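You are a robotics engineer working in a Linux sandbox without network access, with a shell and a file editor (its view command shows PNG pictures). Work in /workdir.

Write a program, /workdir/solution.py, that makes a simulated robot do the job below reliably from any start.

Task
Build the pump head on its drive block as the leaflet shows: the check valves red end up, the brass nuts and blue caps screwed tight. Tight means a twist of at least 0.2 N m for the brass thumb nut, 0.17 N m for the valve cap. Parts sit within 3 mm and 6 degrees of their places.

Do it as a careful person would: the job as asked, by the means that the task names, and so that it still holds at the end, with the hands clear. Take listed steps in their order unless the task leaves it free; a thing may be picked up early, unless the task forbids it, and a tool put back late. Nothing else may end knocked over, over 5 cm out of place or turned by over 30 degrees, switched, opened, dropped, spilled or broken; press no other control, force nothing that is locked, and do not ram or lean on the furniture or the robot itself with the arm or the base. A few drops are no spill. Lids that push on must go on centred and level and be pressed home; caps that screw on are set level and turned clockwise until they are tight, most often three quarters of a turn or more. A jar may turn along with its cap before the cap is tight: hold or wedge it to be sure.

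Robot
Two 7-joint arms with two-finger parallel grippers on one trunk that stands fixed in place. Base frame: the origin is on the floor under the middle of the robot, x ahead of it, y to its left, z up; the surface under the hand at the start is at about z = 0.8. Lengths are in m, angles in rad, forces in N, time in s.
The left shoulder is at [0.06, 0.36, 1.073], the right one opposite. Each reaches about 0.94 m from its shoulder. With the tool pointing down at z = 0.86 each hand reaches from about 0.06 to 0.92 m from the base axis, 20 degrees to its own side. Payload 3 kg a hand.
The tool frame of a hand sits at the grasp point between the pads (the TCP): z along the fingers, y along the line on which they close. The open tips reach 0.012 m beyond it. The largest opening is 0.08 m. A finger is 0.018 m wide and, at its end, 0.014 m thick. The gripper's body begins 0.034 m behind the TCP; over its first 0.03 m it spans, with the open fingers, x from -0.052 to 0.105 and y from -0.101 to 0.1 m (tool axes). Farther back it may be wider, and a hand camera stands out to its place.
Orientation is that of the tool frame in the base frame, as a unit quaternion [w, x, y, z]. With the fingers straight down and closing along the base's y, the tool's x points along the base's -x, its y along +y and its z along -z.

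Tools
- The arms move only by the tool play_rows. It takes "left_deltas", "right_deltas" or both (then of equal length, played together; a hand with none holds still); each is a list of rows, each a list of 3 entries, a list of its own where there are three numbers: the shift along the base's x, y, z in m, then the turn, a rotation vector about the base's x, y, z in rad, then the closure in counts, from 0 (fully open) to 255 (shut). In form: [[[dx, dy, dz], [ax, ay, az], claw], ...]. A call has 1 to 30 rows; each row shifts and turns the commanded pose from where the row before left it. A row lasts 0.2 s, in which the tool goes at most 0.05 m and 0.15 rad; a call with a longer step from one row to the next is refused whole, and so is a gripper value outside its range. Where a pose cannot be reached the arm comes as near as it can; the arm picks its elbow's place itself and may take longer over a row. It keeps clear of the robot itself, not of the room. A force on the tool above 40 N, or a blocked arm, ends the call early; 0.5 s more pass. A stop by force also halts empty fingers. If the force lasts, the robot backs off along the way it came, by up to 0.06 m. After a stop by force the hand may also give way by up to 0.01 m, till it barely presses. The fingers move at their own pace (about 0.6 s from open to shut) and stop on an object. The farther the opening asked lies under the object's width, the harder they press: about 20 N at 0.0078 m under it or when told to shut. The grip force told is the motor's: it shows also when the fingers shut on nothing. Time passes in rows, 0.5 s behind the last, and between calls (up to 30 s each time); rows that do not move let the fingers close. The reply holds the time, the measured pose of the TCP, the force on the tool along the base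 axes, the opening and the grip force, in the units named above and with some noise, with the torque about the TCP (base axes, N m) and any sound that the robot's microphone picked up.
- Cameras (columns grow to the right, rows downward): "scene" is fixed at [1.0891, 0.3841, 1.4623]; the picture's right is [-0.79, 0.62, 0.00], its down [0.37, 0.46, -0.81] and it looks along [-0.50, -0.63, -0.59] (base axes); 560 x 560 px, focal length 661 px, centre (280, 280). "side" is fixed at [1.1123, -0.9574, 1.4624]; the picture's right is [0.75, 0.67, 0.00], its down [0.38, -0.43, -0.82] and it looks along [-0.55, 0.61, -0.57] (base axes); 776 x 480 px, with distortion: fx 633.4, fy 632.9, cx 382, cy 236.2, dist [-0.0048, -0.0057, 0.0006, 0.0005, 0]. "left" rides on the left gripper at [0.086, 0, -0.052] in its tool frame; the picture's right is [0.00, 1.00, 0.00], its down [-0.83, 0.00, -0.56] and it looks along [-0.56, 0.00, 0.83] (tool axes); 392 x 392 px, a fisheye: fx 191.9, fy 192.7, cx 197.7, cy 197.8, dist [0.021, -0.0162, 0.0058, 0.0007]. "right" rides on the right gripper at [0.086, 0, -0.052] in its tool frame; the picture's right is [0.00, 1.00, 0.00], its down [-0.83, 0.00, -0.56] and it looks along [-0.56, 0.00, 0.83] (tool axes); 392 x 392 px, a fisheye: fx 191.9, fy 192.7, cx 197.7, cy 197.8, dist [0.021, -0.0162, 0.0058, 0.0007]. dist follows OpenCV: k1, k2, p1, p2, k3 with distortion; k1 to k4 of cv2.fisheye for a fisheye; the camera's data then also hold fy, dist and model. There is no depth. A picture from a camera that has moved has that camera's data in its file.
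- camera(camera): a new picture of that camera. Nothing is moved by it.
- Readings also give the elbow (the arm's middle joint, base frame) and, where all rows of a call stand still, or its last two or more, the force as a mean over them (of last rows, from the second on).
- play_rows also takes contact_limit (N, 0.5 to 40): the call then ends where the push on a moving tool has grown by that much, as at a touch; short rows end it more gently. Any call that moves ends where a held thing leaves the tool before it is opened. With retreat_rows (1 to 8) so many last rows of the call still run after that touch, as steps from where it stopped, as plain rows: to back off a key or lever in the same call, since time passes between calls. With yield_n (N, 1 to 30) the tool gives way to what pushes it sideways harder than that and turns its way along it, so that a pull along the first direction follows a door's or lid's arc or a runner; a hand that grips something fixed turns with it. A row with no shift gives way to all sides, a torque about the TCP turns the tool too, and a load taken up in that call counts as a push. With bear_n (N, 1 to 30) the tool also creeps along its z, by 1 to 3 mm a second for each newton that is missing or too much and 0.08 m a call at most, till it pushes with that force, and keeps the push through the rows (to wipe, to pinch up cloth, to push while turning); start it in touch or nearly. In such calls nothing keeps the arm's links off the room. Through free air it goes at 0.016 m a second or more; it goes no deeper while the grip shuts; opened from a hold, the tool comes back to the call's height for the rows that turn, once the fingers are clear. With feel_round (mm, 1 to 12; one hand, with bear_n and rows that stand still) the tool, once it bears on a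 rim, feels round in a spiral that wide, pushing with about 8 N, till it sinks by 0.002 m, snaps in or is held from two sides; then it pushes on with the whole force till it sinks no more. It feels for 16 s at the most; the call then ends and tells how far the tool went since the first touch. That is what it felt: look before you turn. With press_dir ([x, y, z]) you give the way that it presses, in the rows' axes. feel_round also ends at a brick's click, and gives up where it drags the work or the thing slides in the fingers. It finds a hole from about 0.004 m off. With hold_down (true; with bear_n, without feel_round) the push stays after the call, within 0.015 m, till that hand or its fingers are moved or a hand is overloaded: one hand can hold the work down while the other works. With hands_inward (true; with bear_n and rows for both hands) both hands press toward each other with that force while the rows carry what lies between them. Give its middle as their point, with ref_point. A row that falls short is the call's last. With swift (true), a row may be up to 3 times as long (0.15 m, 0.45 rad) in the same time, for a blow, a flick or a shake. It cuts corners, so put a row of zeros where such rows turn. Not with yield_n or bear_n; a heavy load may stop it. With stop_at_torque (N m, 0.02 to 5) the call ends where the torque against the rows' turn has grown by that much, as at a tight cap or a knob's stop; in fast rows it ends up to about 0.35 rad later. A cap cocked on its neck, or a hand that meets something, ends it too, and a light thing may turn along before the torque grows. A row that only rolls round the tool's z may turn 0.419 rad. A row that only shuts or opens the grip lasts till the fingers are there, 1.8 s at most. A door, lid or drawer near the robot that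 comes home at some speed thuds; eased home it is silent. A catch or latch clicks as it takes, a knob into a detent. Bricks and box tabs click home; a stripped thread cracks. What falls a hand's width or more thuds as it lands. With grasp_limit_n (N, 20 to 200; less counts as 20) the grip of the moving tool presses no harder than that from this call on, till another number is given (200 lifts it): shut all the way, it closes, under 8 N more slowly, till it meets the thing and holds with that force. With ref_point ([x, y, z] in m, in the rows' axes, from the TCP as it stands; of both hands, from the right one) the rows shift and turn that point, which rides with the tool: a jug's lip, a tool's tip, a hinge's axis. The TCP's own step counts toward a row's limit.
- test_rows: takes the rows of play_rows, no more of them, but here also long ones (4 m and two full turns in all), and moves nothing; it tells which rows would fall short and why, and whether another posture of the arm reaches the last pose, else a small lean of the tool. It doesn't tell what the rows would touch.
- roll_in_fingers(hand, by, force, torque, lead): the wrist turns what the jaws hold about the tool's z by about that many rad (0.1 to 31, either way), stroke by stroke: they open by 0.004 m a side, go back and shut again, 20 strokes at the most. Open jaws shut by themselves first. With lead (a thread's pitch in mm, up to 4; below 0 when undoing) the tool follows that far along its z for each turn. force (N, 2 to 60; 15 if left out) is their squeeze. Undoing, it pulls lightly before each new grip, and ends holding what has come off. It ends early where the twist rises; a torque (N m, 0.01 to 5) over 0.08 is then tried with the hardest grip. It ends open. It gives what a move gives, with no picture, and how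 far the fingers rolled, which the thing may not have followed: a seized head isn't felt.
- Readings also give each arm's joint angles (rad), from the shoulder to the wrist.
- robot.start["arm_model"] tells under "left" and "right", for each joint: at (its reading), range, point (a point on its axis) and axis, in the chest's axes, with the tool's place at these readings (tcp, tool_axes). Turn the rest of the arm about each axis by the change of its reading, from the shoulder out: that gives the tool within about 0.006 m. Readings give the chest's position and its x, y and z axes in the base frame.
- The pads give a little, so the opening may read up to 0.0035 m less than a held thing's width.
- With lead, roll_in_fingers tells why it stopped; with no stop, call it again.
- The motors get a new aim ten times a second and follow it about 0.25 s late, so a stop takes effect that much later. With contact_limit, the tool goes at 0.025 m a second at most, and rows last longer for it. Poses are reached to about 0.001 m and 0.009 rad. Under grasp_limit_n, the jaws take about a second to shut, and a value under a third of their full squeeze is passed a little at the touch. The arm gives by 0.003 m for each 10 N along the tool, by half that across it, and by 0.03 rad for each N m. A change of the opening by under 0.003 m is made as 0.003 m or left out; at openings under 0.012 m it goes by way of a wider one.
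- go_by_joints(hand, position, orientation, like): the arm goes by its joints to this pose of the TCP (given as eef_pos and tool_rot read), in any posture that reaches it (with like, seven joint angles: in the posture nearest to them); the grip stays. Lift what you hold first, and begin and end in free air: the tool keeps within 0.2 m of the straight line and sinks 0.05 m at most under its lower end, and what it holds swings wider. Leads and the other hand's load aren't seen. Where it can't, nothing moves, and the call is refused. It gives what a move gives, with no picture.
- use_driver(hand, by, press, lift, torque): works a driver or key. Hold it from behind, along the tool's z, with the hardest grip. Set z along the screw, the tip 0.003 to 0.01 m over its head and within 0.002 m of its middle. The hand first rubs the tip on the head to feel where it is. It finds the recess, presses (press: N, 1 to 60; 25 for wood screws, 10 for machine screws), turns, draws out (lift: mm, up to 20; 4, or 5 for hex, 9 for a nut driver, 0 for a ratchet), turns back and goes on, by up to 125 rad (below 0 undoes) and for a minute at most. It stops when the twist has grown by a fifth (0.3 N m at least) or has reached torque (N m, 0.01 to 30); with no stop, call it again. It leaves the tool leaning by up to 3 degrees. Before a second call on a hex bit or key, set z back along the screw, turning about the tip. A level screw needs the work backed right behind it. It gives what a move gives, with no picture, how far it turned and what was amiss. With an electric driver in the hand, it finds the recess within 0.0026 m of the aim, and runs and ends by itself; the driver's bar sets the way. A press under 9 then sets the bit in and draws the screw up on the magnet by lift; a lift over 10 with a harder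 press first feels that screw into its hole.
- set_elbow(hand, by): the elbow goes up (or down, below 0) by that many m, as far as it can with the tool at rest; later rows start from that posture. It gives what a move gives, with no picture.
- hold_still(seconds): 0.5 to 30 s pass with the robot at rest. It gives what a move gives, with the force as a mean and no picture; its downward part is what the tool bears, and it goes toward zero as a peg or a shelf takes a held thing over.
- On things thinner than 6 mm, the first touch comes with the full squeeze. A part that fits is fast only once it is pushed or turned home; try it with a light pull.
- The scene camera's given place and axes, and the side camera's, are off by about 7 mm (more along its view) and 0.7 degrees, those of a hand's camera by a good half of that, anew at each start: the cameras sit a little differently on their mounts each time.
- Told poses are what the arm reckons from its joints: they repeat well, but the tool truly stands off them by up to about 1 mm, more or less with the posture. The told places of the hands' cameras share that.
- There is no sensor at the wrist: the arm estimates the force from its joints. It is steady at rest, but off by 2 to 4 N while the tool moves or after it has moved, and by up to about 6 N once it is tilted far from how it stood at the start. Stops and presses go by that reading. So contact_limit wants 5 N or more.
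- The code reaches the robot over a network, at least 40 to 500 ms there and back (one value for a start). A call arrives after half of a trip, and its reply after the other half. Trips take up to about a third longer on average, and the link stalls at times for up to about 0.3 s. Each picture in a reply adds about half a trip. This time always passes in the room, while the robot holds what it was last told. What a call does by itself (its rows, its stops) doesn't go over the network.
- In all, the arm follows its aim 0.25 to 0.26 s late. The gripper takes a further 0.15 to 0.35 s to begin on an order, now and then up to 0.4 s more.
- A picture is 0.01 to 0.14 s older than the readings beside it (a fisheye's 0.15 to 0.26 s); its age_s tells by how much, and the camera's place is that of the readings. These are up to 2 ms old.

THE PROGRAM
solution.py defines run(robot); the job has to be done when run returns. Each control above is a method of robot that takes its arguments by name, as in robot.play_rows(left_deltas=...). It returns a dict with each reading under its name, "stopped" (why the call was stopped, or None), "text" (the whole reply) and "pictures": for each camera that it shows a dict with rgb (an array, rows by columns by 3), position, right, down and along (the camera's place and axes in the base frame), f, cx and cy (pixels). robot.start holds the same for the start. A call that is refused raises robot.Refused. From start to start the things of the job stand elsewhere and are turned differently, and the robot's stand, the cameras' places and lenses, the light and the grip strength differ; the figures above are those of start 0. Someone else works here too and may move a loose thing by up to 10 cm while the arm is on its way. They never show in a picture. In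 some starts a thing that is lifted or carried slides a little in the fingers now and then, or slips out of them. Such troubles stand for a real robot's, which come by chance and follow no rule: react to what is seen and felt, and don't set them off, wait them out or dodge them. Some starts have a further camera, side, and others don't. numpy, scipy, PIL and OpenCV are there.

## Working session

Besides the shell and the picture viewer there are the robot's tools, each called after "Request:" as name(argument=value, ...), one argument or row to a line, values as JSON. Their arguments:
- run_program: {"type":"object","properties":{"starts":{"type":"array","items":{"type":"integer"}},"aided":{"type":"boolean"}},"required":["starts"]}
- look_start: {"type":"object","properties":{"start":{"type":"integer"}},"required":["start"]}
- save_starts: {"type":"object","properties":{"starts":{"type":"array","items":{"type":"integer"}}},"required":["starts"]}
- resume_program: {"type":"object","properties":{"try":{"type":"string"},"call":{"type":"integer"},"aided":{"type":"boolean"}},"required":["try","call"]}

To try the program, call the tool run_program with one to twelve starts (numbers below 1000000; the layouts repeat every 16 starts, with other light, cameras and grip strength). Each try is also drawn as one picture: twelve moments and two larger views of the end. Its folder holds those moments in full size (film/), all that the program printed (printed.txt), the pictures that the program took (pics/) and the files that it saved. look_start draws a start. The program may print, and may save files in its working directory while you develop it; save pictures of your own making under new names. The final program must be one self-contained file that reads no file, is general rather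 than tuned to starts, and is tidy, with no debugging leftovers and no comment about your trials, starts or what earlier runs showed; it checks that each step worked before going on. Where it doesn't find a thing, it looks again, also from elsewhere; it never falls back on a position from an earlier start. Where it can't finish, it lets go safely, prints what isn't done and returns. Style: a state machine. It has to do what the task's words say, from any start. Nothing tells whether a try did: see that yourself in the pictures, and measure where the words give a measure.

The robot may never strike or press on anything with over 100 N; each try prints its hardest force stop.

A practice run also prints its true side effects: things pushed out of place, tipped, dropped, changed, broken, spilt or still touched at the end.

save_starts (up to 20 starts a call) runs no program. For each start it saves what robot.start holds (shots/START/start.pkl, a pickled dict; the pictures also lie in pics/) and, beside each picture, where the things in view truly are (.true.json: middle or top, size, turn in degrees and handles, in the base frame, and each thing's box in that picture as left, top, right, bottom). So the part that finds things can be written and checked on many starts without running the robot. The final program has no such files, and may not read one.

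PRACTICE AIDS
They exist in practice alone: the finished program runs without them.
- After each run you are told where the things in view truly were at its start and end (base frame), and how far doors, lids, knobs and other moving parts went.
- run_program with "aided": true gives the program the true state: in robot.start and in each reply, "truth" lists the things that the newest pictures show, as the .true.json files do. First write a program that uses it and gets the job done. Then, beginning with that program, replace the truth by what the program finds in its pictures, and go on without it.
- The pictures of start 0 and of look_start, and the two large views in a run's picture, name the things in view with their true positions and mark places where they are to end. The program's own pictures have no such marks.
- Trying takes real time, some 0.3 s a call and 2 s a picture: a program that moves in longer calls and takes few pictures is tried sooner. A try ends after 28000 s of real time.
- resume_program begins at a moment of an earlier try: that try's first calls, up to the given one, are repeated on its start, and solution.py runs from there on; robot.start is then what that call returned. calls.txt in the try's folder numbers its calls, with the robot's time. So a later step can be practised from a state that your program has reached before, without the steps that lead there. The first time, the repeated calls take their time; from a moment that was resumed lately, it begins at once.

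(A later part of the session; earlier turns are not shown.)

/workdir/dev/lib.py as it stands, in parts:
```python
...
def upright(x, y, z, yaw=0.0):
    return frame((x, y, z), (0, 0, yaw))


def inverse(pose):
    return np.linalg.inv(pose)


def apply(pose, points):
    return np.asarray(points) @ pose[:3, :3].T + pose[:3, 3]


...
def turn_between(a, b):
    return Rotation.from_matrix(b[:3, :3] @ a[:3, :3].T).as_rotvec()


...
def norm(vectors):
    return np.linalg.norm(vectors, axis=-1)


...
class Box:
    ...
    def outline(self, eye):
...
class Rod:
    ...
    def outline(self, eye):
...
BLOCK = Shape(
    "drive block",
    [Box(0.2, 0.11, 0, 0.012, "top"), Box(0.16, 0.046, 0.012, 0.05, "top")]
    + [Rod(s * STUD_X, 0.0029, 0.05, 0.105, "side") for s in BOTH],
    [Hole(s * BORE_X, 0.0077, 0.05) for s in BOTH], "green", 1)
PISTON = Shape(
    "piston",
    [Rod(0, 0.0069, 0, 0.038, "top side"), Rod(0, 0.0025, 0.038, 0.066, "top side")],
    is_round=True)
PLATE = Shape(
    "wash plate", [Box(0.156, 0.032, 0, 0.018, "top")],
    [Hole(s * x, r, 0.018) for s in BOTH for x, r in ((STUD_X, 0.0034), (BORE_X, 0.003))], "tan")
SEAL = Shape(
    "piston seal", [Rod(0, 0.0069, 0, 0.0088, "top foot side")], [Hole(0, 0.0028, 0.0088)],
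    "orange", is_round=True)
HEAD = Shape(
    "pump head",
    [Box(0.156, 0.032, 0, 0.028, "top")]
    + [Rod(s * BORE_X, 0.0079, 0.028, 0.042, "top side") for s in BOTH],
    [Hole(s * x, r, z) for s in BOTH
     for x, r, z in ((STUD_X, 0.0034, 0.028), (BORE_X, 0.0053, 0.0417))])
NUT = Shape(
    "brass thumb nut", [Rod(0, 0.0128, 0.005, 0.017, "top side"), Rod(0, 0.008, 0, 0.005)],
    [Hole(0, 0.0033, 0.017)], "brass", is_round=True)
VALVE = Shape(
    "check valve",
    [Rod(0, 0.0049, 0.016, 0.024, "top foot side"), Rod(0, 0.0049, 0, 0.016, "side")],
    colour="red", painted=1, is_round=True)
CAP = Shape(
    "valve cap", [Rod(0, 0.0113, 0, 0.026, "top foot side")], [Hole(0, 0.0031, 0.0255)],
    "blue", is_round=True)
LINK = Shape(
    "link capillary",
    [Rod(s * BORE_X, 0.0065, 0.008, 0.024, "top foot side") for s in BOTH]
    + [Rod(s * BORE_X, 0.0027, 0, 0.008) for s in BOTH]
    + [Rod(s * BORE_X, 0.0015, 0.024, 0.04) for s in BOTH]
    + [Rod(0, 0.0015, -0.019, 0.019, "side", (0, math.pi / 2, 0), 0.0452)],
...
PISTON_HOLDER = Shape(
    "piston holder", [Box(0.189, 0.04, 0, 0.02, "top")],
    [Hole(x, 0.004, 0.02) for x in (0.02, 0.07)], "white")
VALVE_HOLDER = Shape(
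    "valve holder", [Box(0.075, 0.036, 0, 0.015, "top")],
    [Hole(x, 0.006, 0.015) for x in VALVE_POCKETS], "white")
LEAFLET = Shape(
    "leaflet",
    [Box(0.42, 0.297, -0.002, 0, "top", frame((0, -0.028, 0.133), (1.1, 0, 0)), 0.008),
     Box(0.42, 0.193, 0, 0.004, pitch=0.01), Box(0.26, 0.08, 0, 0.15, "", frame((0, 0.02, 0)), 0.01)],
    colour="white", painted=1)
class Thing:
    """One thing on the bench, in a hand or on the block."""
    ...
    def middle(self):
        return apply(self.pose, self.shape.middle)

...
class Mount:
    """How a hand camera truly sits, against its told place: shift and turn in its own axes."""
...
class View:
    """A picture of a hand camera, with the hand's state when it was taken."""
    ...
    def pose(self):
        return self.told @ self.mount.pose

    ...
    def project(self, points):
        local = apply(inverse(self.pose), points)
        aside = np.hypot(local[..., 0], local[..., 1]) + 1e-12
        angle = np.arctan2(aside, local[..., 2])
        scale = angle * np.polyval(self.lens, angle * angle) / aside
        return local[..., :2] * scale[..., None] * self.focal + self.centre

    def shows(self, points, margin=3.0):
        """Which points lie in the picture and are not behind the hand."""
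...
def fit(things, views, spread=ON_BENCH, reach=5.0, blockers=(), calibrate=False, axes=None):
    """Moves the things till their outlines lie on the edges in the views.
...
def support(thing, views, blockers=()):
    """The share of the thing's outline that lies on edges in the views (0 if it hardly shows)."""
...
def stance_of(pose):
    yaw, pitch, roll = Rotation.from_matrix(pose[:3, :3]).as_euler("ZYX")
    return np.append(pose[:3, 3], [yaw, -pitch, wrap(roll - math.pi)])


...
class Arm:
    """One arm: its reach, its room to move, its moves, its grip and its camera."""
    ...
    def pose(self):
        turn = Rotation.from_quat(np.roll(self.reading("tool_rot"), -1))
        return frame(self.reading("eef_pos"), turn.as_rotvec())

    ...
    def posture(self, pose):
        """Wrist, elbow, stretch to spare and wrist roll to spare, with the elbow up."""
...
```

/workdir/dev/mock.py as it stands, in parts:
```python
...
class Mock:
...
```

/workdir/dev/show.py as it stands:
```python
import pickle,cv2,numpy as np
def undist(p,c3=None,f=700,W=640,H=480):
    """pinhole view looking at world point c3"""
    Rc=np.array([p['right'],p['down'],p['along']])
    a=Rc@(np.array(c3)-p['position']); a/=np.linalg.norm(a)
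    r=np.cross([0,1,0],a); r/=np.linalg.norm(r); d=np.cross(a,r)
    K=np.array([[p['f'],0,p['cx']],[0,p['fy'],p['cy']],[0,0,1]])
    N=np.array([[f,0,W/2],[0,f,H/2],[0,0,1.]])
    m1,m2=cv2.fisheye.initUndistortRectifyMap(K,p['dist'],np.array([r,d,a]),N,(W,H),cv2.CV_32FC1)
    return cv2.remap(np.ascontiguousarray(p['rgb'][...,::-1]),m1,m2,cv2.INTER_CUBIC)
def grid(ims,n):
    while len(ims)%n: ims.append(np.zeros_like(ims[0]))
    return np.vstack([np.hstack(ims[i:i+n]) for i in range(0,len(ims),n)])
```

Request:
run_program(
  starts=[0,1,2,3,5,7,9],
  aided=true,
)

```text
start 0: the program ran to its end; ended at 157 s after 87 calls; force stops 0; side effects: none; picture: runs/008_start0/film.png
truly, at the start (base frame, m): pump drive block middle [0.619, -0.279, 0.852], turned 94.0 degrees; wash plate middle [0.785, -0.438, 0.809], turned -46.0 degrees; pump head middle [0.604, -0.436, 0.821], turned 10.0 degrees; piston middle [0.595, -0.059, 0.839], turned 89.0 degrees; piston seal middle [0.702, 0.066, 0.804], turned -74.0 degrees; check valve middle [0.745, -0.029, 0.812], turned -171.0 degrees; piston middle [0.595, -0.014, 0.839], turned 89.0 degrees; piston seal middle [0.447, -0.086, 0.804], turned -173.0 degrees; check valve middle [0.464, 0.067, 0.812], turned -112.0 degrees; link capillary middle [0.48, -0.117, 0.823], turned -107.0 degrees; brass thumb nut middle [0.68, -0.01, 0.808], turned -44.0 degrees; valve cap middle [0.731, -0.246, 0.813], turned -17.0 degrees; brass thumb nut middle [0.52, -0.225, 0.808], turned -12.0 degrees; valve cap middle [0.803, -0.079, 0.813], turned -148.0 degrees; leaflet middle [0.395, -0.581, 0.933], turned 86.0 degrees; piston holder middle [0.596, 0.016, 0.81], turned 89.0 degrees
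truly, at the end (base frame, m): pump drive block middle [0.619, -0.279, 0.852], turned 94.0 degrees; wash plate middle [0.785, -0.438, 0.809], turned -46.0 degrees; pump head middle [0.604, -0.436, 0.821], turned 10.0 degrees; piston middle [0.595, -0.059, 0.839], turned 89.0 degrees; piston seal middle [0.702, 0.066, 0.804], turned -74.0 degrees; check valve middle [0.745, -0.029, 0.812], turned -171.0 degrees; piston middle [0.595, -0.014, 0.839], turned 89.0 degrees; piston seal middle [0.447, -0.086, 0.804], turned -173.0 degrees; check valve middle [0.464, 0.067, 0.812], turned -112.0 degrees; link capillary middle [0.48, -0.117, 0.823], turned -107.0 degrees; brass thumb nut middle [0.68, -0.01, 0.808], turned -44.0 degrees; valve cap middle [0.731, -0.246, 0.813], turned -17.0 degrees; brass thumb nut middle [0.52, -0.225, 0.808], turned -12.0 degrees; valve cap middle [0.803, -0.079, 0.813], turned -148.0 degrees; leaflet middle [0.395, -0.581, 0.933], turned 86.0 degrees
the right arm fell short 67 [ 0.6313 -0.3646  0.938   1.7137  0.      0.    ] [ 0.5834 -0.2965  0.9559 -0.3897  0.642  -0.06  ] [1.672, 0.375, -1.546, 2.569, -0.548, 0.058, -1.965] , 1.366]
right joints allow a turn about the tool's z of: [3.491, -2.094]
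chest position: [-0.0004, 0.0004, 1.0731]
chest axes: [[1.0, -0.0001, 0.0003], [0.0001, 1.0, -0.0002], [-0.0003, 0.0002, 1.0]]

start 1: the program ran to its end; ended at 170 s after 86 calls; force stops 0; side effects: none; picture: runs/008_start1/film.png
truly, at the start (base frame, m): pump drive block middle [0.665, -0.298, 0.852], turned -67.0 degrees; wash plate middle [0.819, -0.367, 0.809], turned 91.0 degrees; pump head middle [0.612, -0.525, 0.821], turned 67.0 degrees; piston middle [0.535, -0.092, 0.839], turned 124.0 degrees; piston seal middle [0.899, 0.036, 0.804], turned 69.0 degrees; check valve middle [0.827, -0.142, 0.812], turned 143.0 degrees; piston middle [0.51, -0.055, 0.839], turned 124.0 degrees; piston seal middle [0.927, -0.228, 0.804], turned 151.0 degrees; check valve middle [0.547, 0.198, 0.812], turned 43.0 degrees; link capillary middle [0.673, 0.132, 0.823], turned -164.0 degrees; brass thumb nut middle [0.727, -0.111, 0.808], turned 102.0 degrees; valve cap middle [0.902, 0.141, 0.813], turned -106.0 degrees; brass thumb nut middle [0.61, -0.036, 0.808], turned 127.0 degrees; valve cap middle [0.834, -0.22, 0.813], turned 128.0 degrees; leaflet middle [0.434, -0.412, 0.933], turned 89.0 degrees; piston holder middle [0.493, -0.03, 0.81], turned 124.0 degrees
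truly, at the end (base frame, m): pump drive block middle [0.665, -0.298, 0.852], turned -67.0 degrees; wash plate middle [0.819, -0.367, 0.809], turned 91.0 degrees; pump head middle [0.612, -0.525, 0.821], turned 67.0 degrees; piston middle [0.535, -0.092, 0.839], turned 124.0 degrees; piston seal middle [0.899, 0.036, 0.804], turned 69.0 degrees; check valve middle [0.827, -0.142, 0.812], turned 143.0 degrees; piston middle [0.51, -0.055, 0.839], turned 124.0 degrees; piston seal middle [0.927, -0.228, 0.804], turned 151.0 degrees; check valve middle [0.547, 0.198, 0.812], turned 43.0 degrees; link capillary middle [0.673, 0.132, 0.823], turned -164.0 degrees; brass thumb nut middle [0.727, -0.111, 0.808], turned 102.0 degrees; valve cap middle [0.902, 0.141, 0.813], turned -106.0 degrees; brass thumb nut middle [0.61, -0.036, 0.808], turned 127.0 degrees; valve cap middle [0.834, -0.22, 0.813], turned 128.0 degrees; leaflet middle [0.434, -0.412, 0.933], turned 89.0 degrees

start 2: the program ran to its end; ended at 163 s after 86 calls; force stops 0; side effects: none; picture: runs/008_start2/film.png
truly, at the start (base frame, m): pump drive block middle [0.662, -0.306, 0.852], turned 89.0 degrees; wash plate middle [0.944, -0.438, 0.809], turned 89.0 degrees; pump head middle [0.614, -0.616, 0.821], turned -66.0 degrees; piston middle [0.552, -0.127, 0.839], turned 97.0 degrees; piston seal middle [0.575, -0.273, 0.804], turned 159.0 degrees; check valve middle [0.79, -0.197, 0.812], turned -168.0 degrees; piston middle [0.546, -0.083, 0.839], turned 97.0 degrees; piston seal middle [0.751, -0.029, 0.804], turned 46.0 degrees; check valve middle [0.613, 0.044, 0.812], turned 151.0 degrees; link capillary middle [0.599, 0.134, 0.823], turned 13.0 degrees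; brass thumb nut middle [0.767, -0.368, 0.808], turned 124.0 degrees; valve cap middle [0.816, -0.131, 0.813], turned -144.0 degrees; brass thumb nut middle [0.582, -0.451, 0.808], turned 131.0 degrees; valve cap middle [0.78, -0.444, 0.813], turned -106.0 degrees; leaflet middle [0.421, -0.482, 0.933], turned 89.0 degrees; piston holder middle [0.542, -0.053, 0.81], turned 97.0 degrees
truly, at the end (base frame, m): pump drive block middle [0.662, -0.306, 0.852], turned 89.0 degrees; wash plate middle [0.944, -0.438, 0.809], turned 89.0 degrees; pump head middle [0.614, -0.616, 0.821], turned -66.0 degrees; piston middle [0.552, -0.127, 0.839], turned 97.0 degrees; piston seal middle [0.575, -0.273, 0.804], turned 159.0 degrees; check valve middle [0.79, -0.197, 0.812], turned -168.0 degrees; piston middle [0.546, -0.083, 0.839], turned 97.0 degrees; piston seal middle [0.751, -0.029, 0.804], turned 46.0 degrees; check valve middle [0.613, 0.044, 0.812], turned 151.0 degrees; link capillary middle [0.599, 0.134, 0.823], turned 13.0 degrees; brass thumb nut middle [0.767, -0.368, 0.808], turned 124.0 degrees; valve cap middle [0.816, -0.131, 0.813], turned -144.0 degrees; brass thumb nut middle [0.582, -0.451, 0.808], turned 131.0 degrees; valve cap middle [0.78, -0.444, 0.813], turned -106.0 degrees; leaflet middle [0.421, -0.482, 0.933], turned 89.0 degrees

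start 3: the program ran to its end; ended at 200 s after 88 calls; force stops 0; side effects: none; picture: runs/008_start3/film.png
truly, at the start (base frame, m): pump drive block middle [0.653, -0.193, 0.852], turned 108.0 degrees; wash plate middle [0.933, -0.281, 0.809], turned 15.0 degrees; pump head middle [0.628, -0.478, 0.821], turned 53.0 degrees; piston middle [0.574, -0.013, 0.839], turned 81.0 degrees; piston seal middle [0.726, 0.185, 0.804], turned 38.0 degrees; check valve middle [0.788, -0.029, 0.812], turned 64.0 degrees; piston middle [0.581, 0.032, 0.839], turned 81.0 degrees; piston seal middle [0.886, -0.021, 0.804], turned 0.0 degrees; check valve middle [0.847, 0.064, 0.812], turned -137.0 degrees; link capillary middle [0.672, 0.141, 0.823], turned 5.0 degrees; brass thumb nut middle [0.862, -0.19, 0.808], turned -14.0 degrees; valve cap middle [0.777, -0.104, 0.813], turned -104.0 degrees; brass thumb nut middle [0.477, -0.126, 0.808], turned -159.0 degrees; valve cap middle [0.796, -0.263, 0.813], turned 73.0 degrees; leaflet middle [0.428, -0.369, 0.933], turned 90.0 degrees; piston holder middle [0.586, 0.061, 0.81], turned 81.0 degrees
truly, at the end (base frame, m): pump drive block middle [0.653, -0.193, 0.852], turned 108.0 degrees; wash plate middle [0.933, -0.281, 0.809], turned 15.0 degrees; pump head middle [0.628, -0.478, 0.821], turned 53.0 degrees; piston middle [0.574, -0.013, 0.839], turned 81.0 degrees; piston seal middle [0.726, 0.185, 0.804], turned 38.0 degrees; check valve middle [0.788, -0.029, 0.812], turned 64.0 degrees; piston middle [0.581, 0.032, 0.839], turned 81.0 degrees; piston seal middle [0.886, -0.021, 0.804], turned 0.0 degrees; check valve middle [0.847, 0.064, 0.812], turned -137.0 degrees; link capillary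 middle [0.672, 0.141, 0.823], turned 5.0 degrees; brass thumb nut middle [0.862, -0.19, 0.808], turned -14.0 degrees; valve cap middle [0.777, -0.104, 0.813], turned -104.0 degrees; brass thumb nut middle [0.477, -0.126, 0.808], turned -159.0 degrees; valve cap middle [0.796, -0.263, 0.813], turned 73.0 degrees; leaflet middle [0.428, -0.369, 0.933], turned 90.0 degrees

start 5: the program ran to its end; ended at 175 s after 88 calls; force stops 0; side effects: none; picture: runs/008_start5/film.png
truly, at the start (base frame, m): pump drive block middle [0.67, -0.13, 0.852], turned 90.0 degrees; wash plate middle [0.809, -0.452, 0.809], turned 177.0 degrees; pump head middle [0.608, -0.398, 0.821], turned 108.0 degrees; piston middle [0.646, 0.03, 0.839], turned 91.0 degrees; piston seal middle [0.553, 0.08, 0.804], turned 142.0 degrees; check valve middle [0.772, -0.093, 0.812], turned 150.0 degrees; piston middle [0.645, 0.075, 0.839], turned 91.0 degrees; piston seal middle [0.768, 0.209, 0.804], turned 153.0 degrees; check valve middle [0.728, 0.122, 0.812], turned -152.0 degrees; link capillary middle [0.853, 0.061, 0.823], turned 71.0 degrees; brass thumb nut middle [0.553, -0.113, 0.808], turned -176.0 degrees; valve cap middle [0.787, -0.153, 0.813], turned -4.0 degrees; brass thumb nut middle [0.774, -0.005, 0.808], turned -145.0 degrees; valve cap middle [0.825, -0.073, 0.813], turned -9.0 degrees; leaflet middle [0.433, -0.417, 0.933], turned 94.0 degrees; piston holder middle [0.645, 0.105, 0.81], turned 91.0 degrees
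truly, at the end (base frame, m): pump drive block middle [0.67, -0.13, 0.852], turned 90.0 degrees; wash plate middle [0.809, -0.452, 0.809], turned 177.0 degrees; pump head middle [0.608, -0.398, 0.821], turned 108.0 degrees; piston middle [0.646, 0.03, 0.839], turned 91.0 degrees; piston seal middle [0.553, 0.08, 0.804], turned 142.0 degrees; check valve middle [0.772, -0.093, 0.812], turned 150.0 degrees; piston middle [0.645, 0.075, 0.839], turned 91.0 degrees; piston seal middle [0.768, 0.209, 0.804], turned 153.0 degrees; check valve middle [0.728, 0.122, 0.812], turned -152.0 degrees; link capillary middle [0.853, 0.061, 0.823], turned 71.0 degrees; brass thumb nut middle [0.553, -0.113, 0.808], turned -176.0 degrees; valve cap middle [0.787, -0.153, 0.813], turned -4.0 degrees; brass thumb nut middle [0.774, -0.005, 0.808], turned -145.0 degrees; valve cap middle [0.825, -0.073, 0.813], turned -9.0 degrees; leaflet middle [0.433, -0.417, 0.933], turned 94.0 degrees

start 7: the program ran to its end; ended at 150 s after 88 calls; force stops 0; side effects: none; picture: runs/008_start7/film.png
truly, at the start (base frame, m): pump drive block middle [0.727, -0.25, 0.852], turned -166.0 degrees; wash plate middle [0.639, -0.625, 0.809], turned -154.0 degrees; pump head middle [0.676, -0.466, 0.821], turned 58.0 degrees; piston middle [0.543, -0.051, 0.839], turned 93.0 degrees; piston seal middle [0.609, 0.004, 0.804], turned 15.0 degrees; check valve middle [0.595, -0.101, 0.812], turned 44.0 degrees; piston middle [0.541, -0.006, 0.839], turned 93.0 degrees; piston seal middle [0.58, -0.154, 0.804], turned -80.0 degrees; check valve middle [0.906, -0.089, 0.812], turned 130.0 degrees; link capillary middle [0.751, -0.024, 0.823], turned 4.0 degrees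; brass thumb nut middle [0.573, -0.194, 0.808], turned -108.0 degrees; valve cap middle [0.401, 0.033, 0.813], turned 47.0 degrees; brass thumb nut middle [0.748, -0.068, 0.808], turned 147.0 degrees; valve cap middle [0.632, 0.057, 0.813], turned -30.0 degrees; leaflet middle [0.44, -0.523, 0.933], turned 90.0 degrees; piston holder middle [0.539, 0.024, 0.81], turned 93.0 degrees
truly, at the end (base frame, m): pump drive block middle [0.727, -0.25, 0.852], turned -166.0 degrees; wash plate middle [0.639, -0.625, 0.809], turned -154.0 degrees; pump head middle [0.676, -0.466, 0.821], turned 58.0 degrees; piston middle [0.543, -0.051, 0.839], turned 93.0 degrees; piston seal middle [0.609, 0.004, 0.804], turned 15.0 degrees; check valve middle [0.595, -0.101, 0.812], turned 44.0 degrees; piston middle [0.541, -0.006, 0.839], turned 93.0 degrees; piston seal middle [0.58, -0.154, 0.804], turned -80.0 degrees; check valve middle [0.906, -0.089, 0.812], turned 130.0 degrees; link capillary middle [0.751, -0.024, 0.823], turned 4.0 degrees; brass thumb nut middle [0.573, -0.194, 0.808], turned -108.0 degrees; valve cap middle [0.401, 0.033, 0.813], turned 47.0 degrees; brass thumb nut middle [0.748, -0.068, 0.808], turned 147.0 degrees; valve cap middle [0.632, 0.057, 0.813], turned -30.0 degrees; leaflet middle [0.44, -0.523, 0.933], turned 90.0 degrees

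start 9: the program ran to its end; ended at 157 s after 88 calls; force stops 0; side effects: none; picture: runs/008_start9/film.png
truly, at the start (base frame, m): pump drive block middle [0.713, -0.225, 0.852], turned -116.0 degrees; wash plate middle [0.592, -0.464, 0.809], turned -97.0 degrees; pump head middle [0.66, -0.54, 0.821], turned 84.0 degrees; piston middle [0.606, -0.048, 0.839], turned 95.0 degrees; piston seal middle [0.538, -0.057, 0.804], turned 29.0 degrees; check valve middle [0.662, -0.402, 0.812], turned -114.0 degrees; piston middle [0.602, -0.004, 0.839], turned 95.0 degrees; piston seal middle [0.849, 0.141, 0.804], turned -74.0 degrees; check valve middle [0.874, 0.016, 0.812], turned -29.0 degrees; link capillary middle [0.694, 0.069, 0.823], turned -15.0 degrees; brass thumb nut middle [0.919, -0.185, 0.808], turned 53.0 degrees; valve cap middle [0.563, -0.102, 0.813], turned -13.0 degrees; brass thumb nut middle [0.562, -0.213, 0.808], turned -74.0 degrees; valve cap middle [0.519, -0.008, 0.813], turned -78.0 degrees; leaflet middle [0.428, -0.428, 0.933], turned 90.0 degrees; piston holder middle [0.6, 0.026, 0.81], turned 95.0 degrees
truly, at the end (base frame, m): pump drive block middle [0.713, -0.225, 0.852], turned -116.0 degrees; wash plate middle [0.592, -0.464, 0.809], turned -97.0 degrees; pump head middle [0.66, -0.54, 0.821], turned 84.0 degrees; piston middle [0.606, -0.048, 0.839], turned 95.0 degrees; piston seal middle [0.538, -0.057, 0.804], turned 29.0 degrees; check valve middle [0.662, -0.402, 0.812], turned -114.0 degrees; piston middle [0.602, -0.004, 0.839], turned 95.0 degrees; piston seal middle [0.849, 0.141, 0.804], turned -74.0 degrees; check valve middle [0.874, 0.016, 0.812], turned -29.0 degrees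; link capillary middle [0.694, 0.069, 0.823], turned -15.0 degrees; brass thumb nut middle [0.919, -0.185, 0.808], turned 53.0 degrees; valve cap middle [0.563, -0.102, 0.813], turned -13.0 degrees; brass thumb nut middle [0.562, -0.213, 0.808], turned -74.0 degrees; valve cap middle [0.519, -0.008, 0.813], turned -78.0 degrees; leaflet middle [0.428, -0.428, 0.933], turned 90.0 degrees
```

```bash
cd /workdir && cat > /tmp/post.py <<'E'
import sys,pickle,glob,numpy as np
sys.path.insert(0,'dev'); from lib import *; from mock import Mock
np.set_printoptions(precision=2,suppress=True,linewidth=170)
m=Mock(0); arms={s:Arm(m,s,dict(m.start)) for s in('left','right')}
print(np.array(m.start['arm_model']['right']['range']).T)
E=[]
for f in sorted(glob.glob('runs/00[78]_start*/calls.pkl')):
    C=pickle.load(open(f,'rb'))
    for i,c in enumerate(C):
        if c['control']!='play_rows': continue
        a=arms[c['side']]; w,e,st,ro=a.posture(c['pose']); el=np.array(c['reply'][c['side']+'_elbow']); q=np.array(c['reply'][c['side']+'_joint angles'])
        E.append(norm(e-el))
        if norm(e-el)>0.06 or ('start0' in f and 56<i<70): print(f[5:16],i,c['side'],stance_of(c['aim']),'q',q,'de',el-e,'miss',round(norm(c['aim'][:3,3]-c['pose'][:3,3])*1e3,1))
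print(np.percentile(E,[50,90,99]))
E
python3 /tmp/post.py | head -70
```

```text
[[-2.86 -1.73 -2.86  0.1  -2.86 -0.58 -3.65]
 [ 2.86  1.73  2.86  3.04  2.86  3.12  2.08]]
008_start0/ 1 left [ 0.4   0.52  1.18  3.14 -0.    0.  ] q [-0.04 -0.62 -0.31  2.35 -0.18  1.39 -0.26] de [-0.02  0.07 -0.01] miss 1.1
008_start0/ 12 left [ 0.4   0.52  1.18  3.14 -0.    0.  ] q [-0.05 -0.62 -0.3   2.35 -0.18  1.39 -0.27] de [-0.02  0.06 -0.01] miss 1.3
008_start0/ 53 left [ 0.4   0.52  1.18  3.14 -0.    0.  ] q [ 0.04 -0.64 -0.36  2.35 -0.21  1.4  -0.23] de [-0.03  0.08 -0.01] miss 3.3
008_start0/ 58 right [ 0.62 -0.28  0.94  1.71 -0.    0.  ] q [ 0.44  0.23 -0.29  2.14  0.09  0.79  1.51] de [-0.    0.02 -0.  ] miss 1.0
008_start0/ 60 right [ 0.62 -0.28  0.94 -0.41 -0.    0.  ] q [-0.02  0.22  0.17  2.14 -0.06  0.78 -2.55] de [ 0.   -0.01 -0.  ] miss 1.4
008_start0/ 61 right [ 0.62 -0.28  0.94  0.14 -0.    0.  ] q [-0.03  0.23  0.17  2.14 -0.06  0.78 -3.1 ] de [ 0.   -0.01 -0.  ] miss 1.5
008_start0/ 63 right [ 0.58 -0.29  0.96  0.14  0.6   0.  ] q [-0.37  0.03  0.54  2.66  0.14 -0.14 -3.27] de [-0.04 -0.02  0.02] miss 1.7
008_start0/ 65 right [ 0.62 -0.36  0.94  2.27  0.07  0.  ] q [-0.33  0.03  0.5   2.66  0.17 -0.14 -3.28] de [-0.04 -0.02  0.02] miss 84.5
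008_start0/ 66 right [ 0.63 -0.36  0.94  1.71 -0.    0.  ] q [ 1.67  0.38 -1.55  2.57 -0.55  0.06 -1.97] de [-0.02  0.12 -0.02] miss 85.2
008_start0/ 68 right [ 0.57 -0.29  0.97 -3.   -0.3   0.  ] q [ 1.36 -0.07 -1.23  2.51 -0.18  0.36  0.13] de [ 0.   -0.02 -0.  ] miss 0.9
008_start0/ 70 right [ 0.55 -0.09  0.96 -3.    0.3   0.  ] q [ 1.28  0.45 -0.9   1.89  0.44  1.29  0.04] de [-0.04  0.08 -0.02] miss 1.1
008_start0/ 76 right [ 0.84 -0.4   0.96  1.45  0.3   0.  ] q [ 0.26  1.05 -0.79  0.92  0.98  1.46  1.29] de [ 0.01  0.06 -0.02] miss 1.4
008_start0/ 78 right [ 0.65 -0.4   0.96  1.45  0.3   0.  ] q [ 0.84  0.51 -1.08  1.97  0.85  1.12  1.04] de [ 0.02  0.11 -0.03] miss 1.2
008_start0/ 82 right [ 0.56 -0.61  0.96  2.24  0.3   0.  ] q [ 0.41  0.55 -1.05  1.87  0.56  1.34  0.04] de [ 0.06  0.1  -0.03] miss 1.1
008_start0/ 84 right [ 0.77 -0.63  0.96  1.45  0.3   0.  ] q [-0.04  1.05 -0.82  0.92  0.95  1.56  0.99] de [ 0.03  0.05 -0.02] miss 0.7
008_start0/ 86 right [ 0.4  -0.52  1.18  3.14 -0.    0.  ] q [ 0.63 -0.9  -0.74  2.32 -0.56  1.56  0.11] de [-0.04 -0.21 -0.06] miss 1.2
008_start1/ 1 left [ 0.4   0.52  1.18  3.14 -0.    0.  ] q [ 0.12 -0.65 -0.43  2.35 -0.26  1.41 -0.19] de [-0.03  0.09 -0.01] miss 1.4
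008_start1/ 12 left [ 0.4   0.52  1.18  3.14 -0.    0.  ] q [ 0.1  -0.65 -0.42  2.35 -0.25  1.41 -0.2 ] de [-0.03  0.09 -0.01] miss 0.9
008_start1/ 54 left [ 0.4   0.52  1.18  3.14 -0.    0.  ] q [ 0.2  -0.68 -0.49  2.35 -0.3   1.43 -0.14] de [-0.04  0.11 -0.02] miss 2.5
008_start1/ 85 right [ 0.4  -0.52  1.18  3.14 -0.    0.  ] q [ 0.25 -0.69 -0.52  2.34 -0.33  1.44 -0.12] de [-0.04 -0.12 -0.02] miss 1.8
008_start2/ 1 left [ 0.4   0.52  1.18  3.14 -0.    0.  ] q [ 0.19 -0.67 -0.48  2.34 -0.29  1.42 -0.15] de [-0.04  0.11 -0.02] miss 0.5
008_start2/ 12 left [ 0.4   0.52  1.18  3.14 -0.    0.  ] q [ 0.18 -0.67 -0.47  2.34 -0.29  1.42 -0.16] de [-0.04  0.11 -0.02] miss 1.5
008_start2/ 54 left [ 0.4   0.52  1.18  3.14 -0.    0.  ] q [ 0.23 -0.69 -0.51  2.34 -0.31  1.43 -0.13] de [-0.04  0.12 -0.02] miss 1.1
008_start2/ 85 right [ 0.4  -0.52  1.18  3.14 -0.    0.  ] q [ 0.24 -0.67 -0.51  2.33 -0.32  1.43 -0.13] de [-0.04 -0.12 -0.02] miss 4.6
008_start3/ 33 left [ 0.58 -0.09  0.96 -2.89  0.08 -0.  ] q [ 1.1   0.64 -0.53  1.52  0.41  1.14  0.72] de [-0.04 -0.05 -0.01] miss 3.3
008_start3/ 50 left [0.47 0.51 0.96 0.82 0.3  0.  ] q [ 0.42 -0.29 -0.81  2.68 -0.75  0.5  -2.08] de [-0.02  0.07 -0.01] miss 4.3
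008_start3/ 52 left [0.73 0.51 0.96 0.82 0.3  0.  ] q [ 0.37  0.53 -0.63  1.82  0.19  0.65 -2.61] de [ 0.01 -0.08 -0.01] miss 4.3
008_start3/ 54 left [ 0.4   0.52  1.18  3.14 -0.    0.  ] q [ 0.37 -0.74 -0.61  2.34 -0.4   1.46 -0.04] de [-0.04  0.15 -0.03] miss 3.8
008_start3/ 87 right [ 0.4  -0.52  1.18  3.14 -0.    0.  ] q [ 0.07 -0.64 -0.39  2.35 -0.23  1.4  -0.21] de [-0.03 -0.09 -0.01] miss 1.4
008_start5/ 3 right [ 0.4  -0.52  1.18  3.14 -0.    0.  ] q [-0.06 -0.61 -0.3   2.35 -0.17  1.39 -0.27] de [-0.02 -0.06 -0.01] miss 0.8
008_start5/ 21 right [ 0.4  -0.52  1.18  3.14 -0.    0.  ] q [-0.07 -0.61 -0.29  2.35 -0.17  1.39 -0.28] de [-0.02 -0.06 -0.01] miss 0.8
008_start5/ 54 left [ 0.4   0.52  1.18  3.14 -0.    0.  ] q [ 0.08 -0.65 -0.4   2.35 -0.24  1.41 -0.2 ] de [-0.03  0.09 -0.01] miss 2.4
008_start5/ 59 right [ 0.67 -0.13  0.94  1.93 -0.    0.  ] q [ 0.84  0.51 -0.54  1.79  0.32  0.93  1.38] de [-0.02  0.06 -0.01] miss 2.3
008_start5/ 67 right [ 0.7  -0.21  0.94  1.93 -0.    0.  ] q [ 0.7   0.53 -0.54  1.77  0.33  0.94  1.24] de [-0.01  0.06 -0.01] miss 3.2
008_start5/ 83 right [ 0.57 -0.6   0.96  2.45  0.3   0.  ] q [ 0.16  0.41 -0.7   1.86  0.32  1.28  0.02] de [ 0.03  0.06 -0.01] miss 2.3
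008_start5/ 87 right [ 0.4  -0.52  1.18  3.14 -0.    0.  ] q [ 0.35 -0.74 -0.59  2.34 -0.39  1.46 -0.06] de [-0.04 -0.15 -0.03] miss 2.5
008_start7/ 1 left [ 0.4   0.52  1.18  3.14 -0.    0.  ] q [-0.   -0.63 -0.34  2.35 -0.2   1.4  -0.25] de [-0.03  0.07 -0.01] miss 1.2
008_start7/ 12 left [ 0.4   0.52  1.18  3.14 -0.    0.  ] q [-0.01 -0.62 -0.34  2.35 -0.2   1.39 -0.25] de [-0.03  0.07 -0.01] miss 1.2
008_start7/ 54 left [ 0.4   0.52  1.18  3.14 -0.    0.  ] q [ 0.02 -0.63 -0.35  2.35 -0.21  1.4  -0.23] de [-0.03  0.08 -0.01] miss 1.8
008_start7/ 59 right [ 0.73 -0.25  0.94  1.73 -0.    0.  ] q [ 0.64  0.59 -0.56  1.66  0.37  0.99  1.35] de [-0.01  0.07 -0.01] miss 0.8
008_start7/ 66 right [ 0.73 -0.33  0.94  2.29  0.06  0.  ] q [ 0.5   0.61 -0.57  1.62  0.42  1.06  0.65] de [-0.    0.07 -0.01] miss 2.6
008_start7/ 67 right [ 0.74 -0.34  0.94  1.73 -0.    0.  ] q [ 0.58  0.65 -0.66  1.63  0.46  1.02  1.17] de [-0.    0.08 -0.02] miss 2.9
008_start7/ 83 right [ 0.57 -0.6   0.96  2.52  0.3   0.  ] q [ 0.14  0.42 -0.67  1.83  0.3   1.29 -0.03] de [ 0.03  0.06 -0.01] miss 3.4
008_start7/ 87 right [ 0.4  -0.52  1.18  3.14 -0.    0.  ] q [ 0.33 -0.72 -0.58  2.32 -0.37  1.46 -0.09] de [-0.04 -0.14 -0.03] miss 3.9
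008_start9/ 1 left [ 0.4   0.52  1.18  3.14 -0.    0.  ] q [-0.02 -0.62 -0.33  2.35 -0.19  1.39 -0.25] de [-0.03  0.07 -0.01] miss 1.1
008_start9/ 12 left [ 0.4   0.52  1.18  3.14 -0.    0.  ] q [-0.02 -0.62 -0.33  2.35 -0.19  1.39 -0.26] de [-0.03  0.07 -0.01] miss 1.0
008_start9/ 50 left [0.48 0.51 0.96 0.84 0.3  0.  ] q [ 0.35 -0.28 -0.74  2.69 -0.71  0.5  -2.09] de [-0.02  0.06 -0.01] miss 3.6
008_start9/ 52 left [0.74 0.51 0.96 0.84 0.3  0.  ] q [ 0.33  0.52 -0.58  1.82  0.14  0.65 -2.56] de [ 0.01 -0.07 -0.01] miss 3.0
008_start9/ 54 left [ 0.4   0.52  1.18  3.14 -0.    0.  ] q [ 0.31 -0.71 -0.57  2.34 -0.36  1.45 -0.09] de [-0.04  0.13 -0.03] miss 2.5
008_start9/ 67 right [ 0.73 -0.31  0.94  1.77 -0.    0.  ] q [ 0.56  0.6  -0.58  1.68  0.38  0.98  1.22] de [-0.    0.07 -0.01] miss 2.7
008_start9/ 83 right [ 0.56 -0.61  0.96  2.3   0.3   0.  ] q [ 0.11  0.4  -0.67  1.86  0.35  1.28  0.13] de [ 0.03  0.05 -0.01] miss 3.9
008_start9/ 87 right [ 0.4  -0.52  1.18  3.14 -0.    0.  ] q [ 0.3  -0.71 -0.56  2.33 -0.36  1.45 -0.1 ] de [-0.04 -0.13 -0.02] miss 3.4
[0.02 0.07 0.14]
```

```bash
cd /workdir && cat > dev/data.py <<'E'
import sys,pickle,glob,json,cv2,numpy as np,math
sys.path.insert(0,'/workdir/dev')
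from lib import *
from show import grid
np.set_printoptions(precision=4,suppress=True,linewidth=170)
SHAPES = {'pump drive block': BLOCK, 'wash plate': PLATE, 'pump head': HEAD, 'piston': PISTON, 'piston seal': SEAL, 'check valve': VALVE,
          'link capillary': LINK, 'brass thumb nut': NUT, 'valve cap': CAP, 'leaflet': LEAFLET, 'piston holder': PISTON_HOLDER, 'check valve holder': VALVE_HOLDER}
def true_things(lists):
    out = {}
    for L in lists:
        for t in L or []:
            if t['name'] in SHAPES:
                out[(t['name'], round(t['centre'][0], 2), round(t['centre'][1], 2))] = Thing(SHAPES[t['name']], upright(*t['centre'][:2], t['foot_top_z'][0], math.radians(t['yaw'])))
    return list(out.values())
def load(folder):
    R=pickle.load(open(folder+'/rec.pkl','rb')); M={'left':Mount(),'right':Mount()}
    V=[]
    for i,r in enumerate(R):
        v=View(r['picture'],M[r['side']],r['tool'],r['opening']); v.tag=r['tag']; v.side=r['side']; v.rec=r; v.index=i; V.append(v)
    return V,true_things([r['truth'] for r in R]),M
def bgr(v): return np.clip(v.rgb[...,::-1],0,255).astype(np.uint8).copy()
def draw(v,things,k=1,col=(0,0,255),im=None):
    if im is None: im=cv2.resize(bgr(v),None,fx=k,fy=k,interpolation=cv2.INTER_CUBIC)
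    for t in things:
        P=apply(t.pose,t.shape.outline(apply(inverse(t.pose),v.eye))[0]); P=P[v.shows(P)]
        for u in (v.project(P)+.5)*k-.5: cv2.circle(im,(int(round(u[0]*4)),int(round(u[1]*4))),2,col,-1,shift=2)
    return im
def crop(v,things,centre,half=50,k=4,**kw):
    u=v.project(centre); x,y=[int(np.clip(c-half,0,392-2*half)) for c in u]
    return draw(v,things,k,**kw)[y*k:(y+2*half)*k,x*k:(x+2*half)*k]
E
python3 - <<'E'
import sys; sys.path.insert(0,'/workdir/dev')
from data import *
V,T,M=load('/workdir/runs/008_start9')
cv2.imwrite('/workdir/v/a.png',grid([bgr(v) for v in V if v.tag=='high']+[bgr(v) for v in V if v.tag=='low' and v.side=='right'],4))
E
```

```text
(no output)
```

View /workdir/v/a.png

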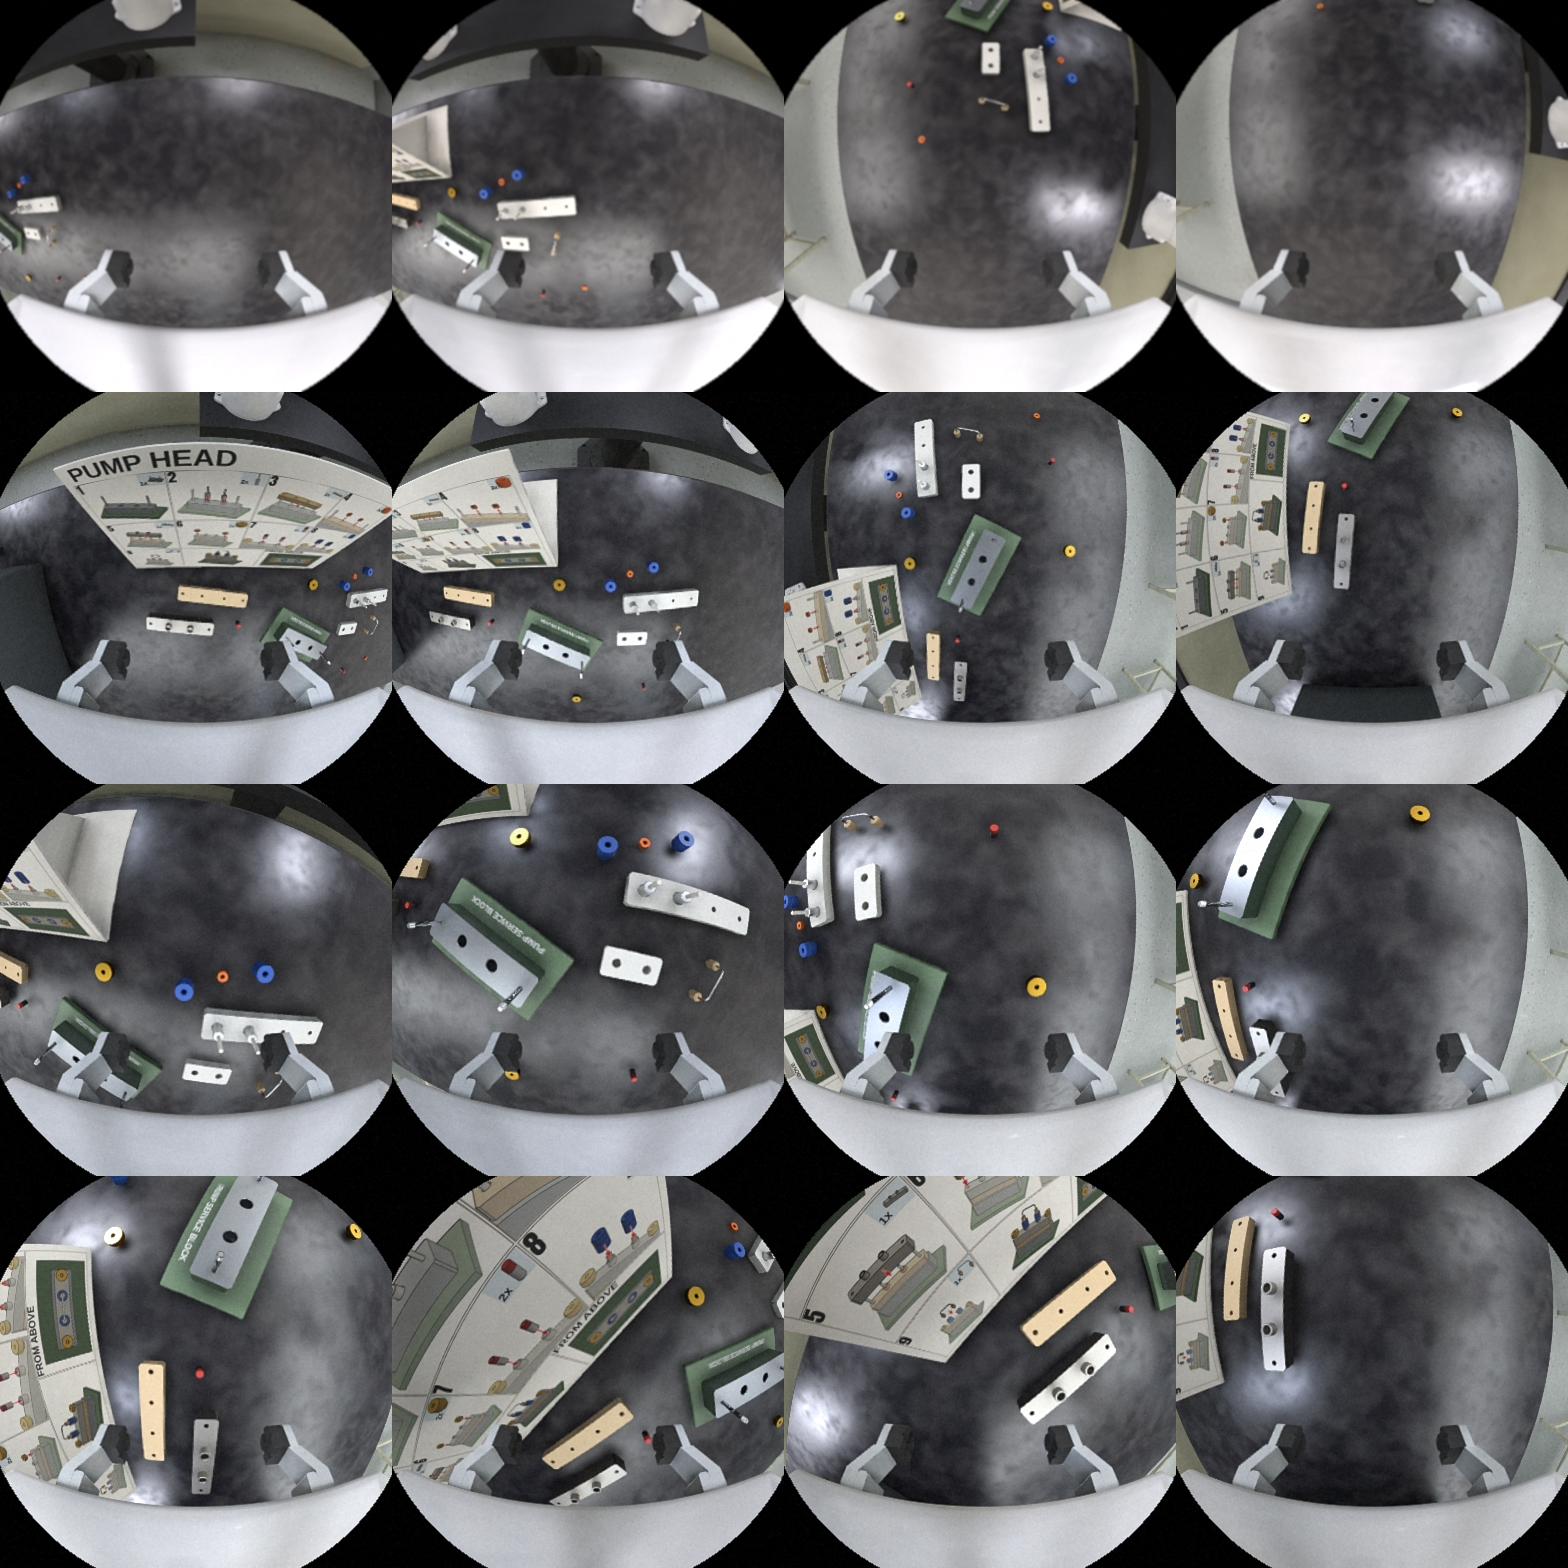

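```bash
cd /workdir && cat > /tmp/cal.py <<'E'
import sys,time; sys.path.insert(0,'/workdir/dev')
from data import *
for f in sorted(glob.glob('runs/00[78]_start*/rec.pkl')):
    V,T,M=load(f[:-8]); B=[t for t in T if t.shape is BLOCK][0]; true=B.pose.copy()
    t0=time.time(); out=f[5:16]
    for side in ('left','right'):
        b=Thing(BLOCK,true.copy()); vs=[v for v in V if v.side==side and v.tag=='cal']
        if not vs: continue
        others=[t for t in T if t is not B]
        fit([b],vs,reach=9,blockers=others,calibrate=True); fit([b],vs,reach=3,blockers=others,calibrate=True)
        print(out,side,len(vs),'mount',(M[side].error*1e3).round(1),'blk',((b.pose[:3,3]-true[:3,3])*1e3).round(2),(turn_between(true,b.pose)*1e3).round(1),'sup',round(support(b,vs,others),2),round(time.time()-t0,1))
E
python3 /tmp/cal.py
```

```text
007_start6/ left 7 mount [-2.9 -1.2  1.1  0.7  4.1  5.6] blk [ 0.05  0.48 -0.47] [ 0.2 -2.3 -0.7] sup 0.73 0.2
007_start6/ right 6 mount [ 4.   0.3  9.6 10.4  9.9 -0.6] blk [ 0.32 -0.24  0.07] [-1.2 -6.1  8.3] sup 0.74 0.4
008_start0/ left 7 mount [-0.5 -0.3 -5.6  0.4  1.3  1.9] blk [-0.62  0.04  0.19] [-3.9  2.1  0.5] sup 0.74 0.2
008_start0/ right 7 mount [-0.2  2.7 -0.5  9.   0.8  7.8] blk [-1.04  0.22 -1.34] [-0.2  2.  -2.1] sup 0.75 0.4
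008_start1/ left 7 mount [ 2.7  6.   6.2 -5.  -0.   3.7] blk [ 0.18 -0.12 -0.17] [  3.3  -2.7 -10. ] sup 0.69 0.2
008_start1/ right 6 mount [-1.6 -2.1  1.8  3.5  2.3  0.6] blk [0.6  0.7  0.12] [ 1.5  0.3 -3.4] sup 0.73 0.4
008_start2/ left 7 mount [-0.6  4.4  5.1  6.1  0.4  3.8] blk [-0.06  0.84  0.6 ] [ 0.6 -4.3  0.1] sup 0.7 0.2
008_start2/ right 6 mount [ 1.8  2.3 -5.6 -5.5 -0.8 -2.5] blk [-0.7   0.66  0.3 ] [0.3 3.7 8.2] sup 0.74 0.4
008_start3/ left 7 mount [ 2.5 -3.7  1.  -4.9  1.4  3.3] blk [-0.69 -0.54 -0.06] [-0.9  1.8 -5.1] sup 0.71 0.2
008_start3/ right 7 mount [-0.4 10.4 -0.8  1.7  7.1 -0.4] blk [-0.61 -0.11 -0.2 ] [-1.2  1.1 -5.7] sup 0.74 0.4
008_start5/ left 7 mount [ 3.5 -2.4 -0.4  9.8  7.1 -3.3] blk [-0.2  -0.01  0.29] [-1.   3.3  0.2] sup 0.76 0.2
008_start5/ right 7 mount [ 1.7 -3.2  0.2  3.7 -1.  -3.7] blk [-0.21  0.5  -0.07] [ 0.2  3.3 -0.4] sup 0.75 0.4
008_start7/ left 7 mount [-0.1  4.2 -4.  10.3  1.2 -0.9] blk [-0.07 -0.82 -0.22] [-11.2   0.3   3.9] sup 0.68 0.2
008_start7/ right 7 mount [-2.7  1.4 -1.  -5.6  4.5 -3.4] blk [-0.15 -0.07 -0.52] [-0.2  1.6  2.3] sup 0.74 0.4
008_start9/ left 7 mount [  0.7  -2.2 -14.7  -1.5   4.8  -3. ] blk [-0.16 -0.68 -0.32] [ -5.1  -0.8 -11.2] sup 0.72 0.2
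008_start9/ right 7 mount [ 1.8  2.  -5.3  2.   2.  -0.2] blk [-0.78  0.91  0.55] [ 1.4  0.9 -8.8] sup 0.76 0.4
```

```bash
cd /workdir && cat >> dev/data.py <<'E'
def calibrated(folder):
    V,T,M=load(folder); B=[t for t in T if t.shape is BLOCK][0]
    for side in M:
        b=Thing(BLOCK,B.pose.copy()); vs=[v for v in V if v.side==side and v.tag=='cal']; others=[t for t in T if t is not B]
        fit([b],vs,reach=9,blockers=others,calibrate=True); fit([b],vs,reach=3,blockers=others,calibrate=True)
    return V,T,M
FOLDERS=[f[:-8] for f in sorted(glob.glob('/workdir/runs/00[789]_start*/rec.pkl'))]
E
cat > /tmp/parts.py <<'E'
import sys,time; sys.path.insert(0,'/workdir/dev')
from data import *
from collections import defaultdict
E=defaultdict(list); ims=[]
for f in FOLDERS:
    V,T,M=calibrated(f)
    for t in T:
        vs=sorted([v for v in V if v.shows(t.middle[None])[0]],key=lambda v:norm(v.eye-t.middle))[:4]
        true=t.pose.copy(); fit([t],vs,blockers=T,reach=4)
        E[t.shape.name].append(list((t.pose[:3,3]-true[:3,3])*1e3)+[support(t,vs,T)])
        if f.endswith('start9') and t.shape not in(BLOCK,LEAFLET): ims.append(crop(vs[0],[t],t.middle,half=32 if t.shape.radius<.04 else 64,k=8 if t.shape.radius<.04 else 4)[:,:][::1,::1])
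for k,e in E.items():
    e=np.array(e); print(f'{k:16s}',len(e),'rms',np.sqrt((e[:,:3]**2).mean(0)).round(2),'meanz',e[:,2].mean().round(2),'max',np.abs(e[:,:3]).max().round(1),'sup',e[:,3].min().round(2),e[:,3].mean().round(2))
cv2.imwrite('v/a.png',cv2.resize(grid(ims,5),None,fx=.6,fy=.6,interpolation=cv2.INTER_AREA))
E
python3 /tmp/parts.py
```

```text
drive block      8 rms [0.49 0.39 0.42] meanz 0.09 max 1.0 sup 0.69 0.73
wash plate       8 rms [0.91 0.87 0.39] meanz 0.16 max 1.6 sup 0.81 0.83
pump head        8 rms [0.82 0.79 0.33] meanz -0.04 max 1.7 sup 0.65 0.7
piston           16 rms [0.6  0.62 0.66] meanz -0.55 max 1.3 sup 0.51 0.6
piston seal      16 rms [0.7  0.64 0.36] meanz 0.0 max 1.6 sup 0.54 0.67
check valve      16 rms [0.69 0.59 0.41] meanz -0.18 max 1.4 sup 0.5 0.59
link capillary   8 rms [0.61 0.48 0.49] meanz -0.27 max 1.3 sup 0.62 0.69
brass thumb nut  16 rms [0.63 0.74 0.37] meanz -0.14 max 1.8 sup 0.67 0.79
valve cap        16 rms [0.67 0.71 0.52] meanz 0.1 max 1.7 sup 0.65 0.72
valve holder     8 rms [0.47 1.04 0.85] meanz 0.79 max 1.5 sup 0.56 0.62
leaflet          8 rms [2.68 1.38 0.28] meanz -0.22 max 4.8 sup 0.42 0.52
piston holder    8 rms [0.8  1.08 1.  ] meanz 0.96 max 1.9 sup 0.51 0.61
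```

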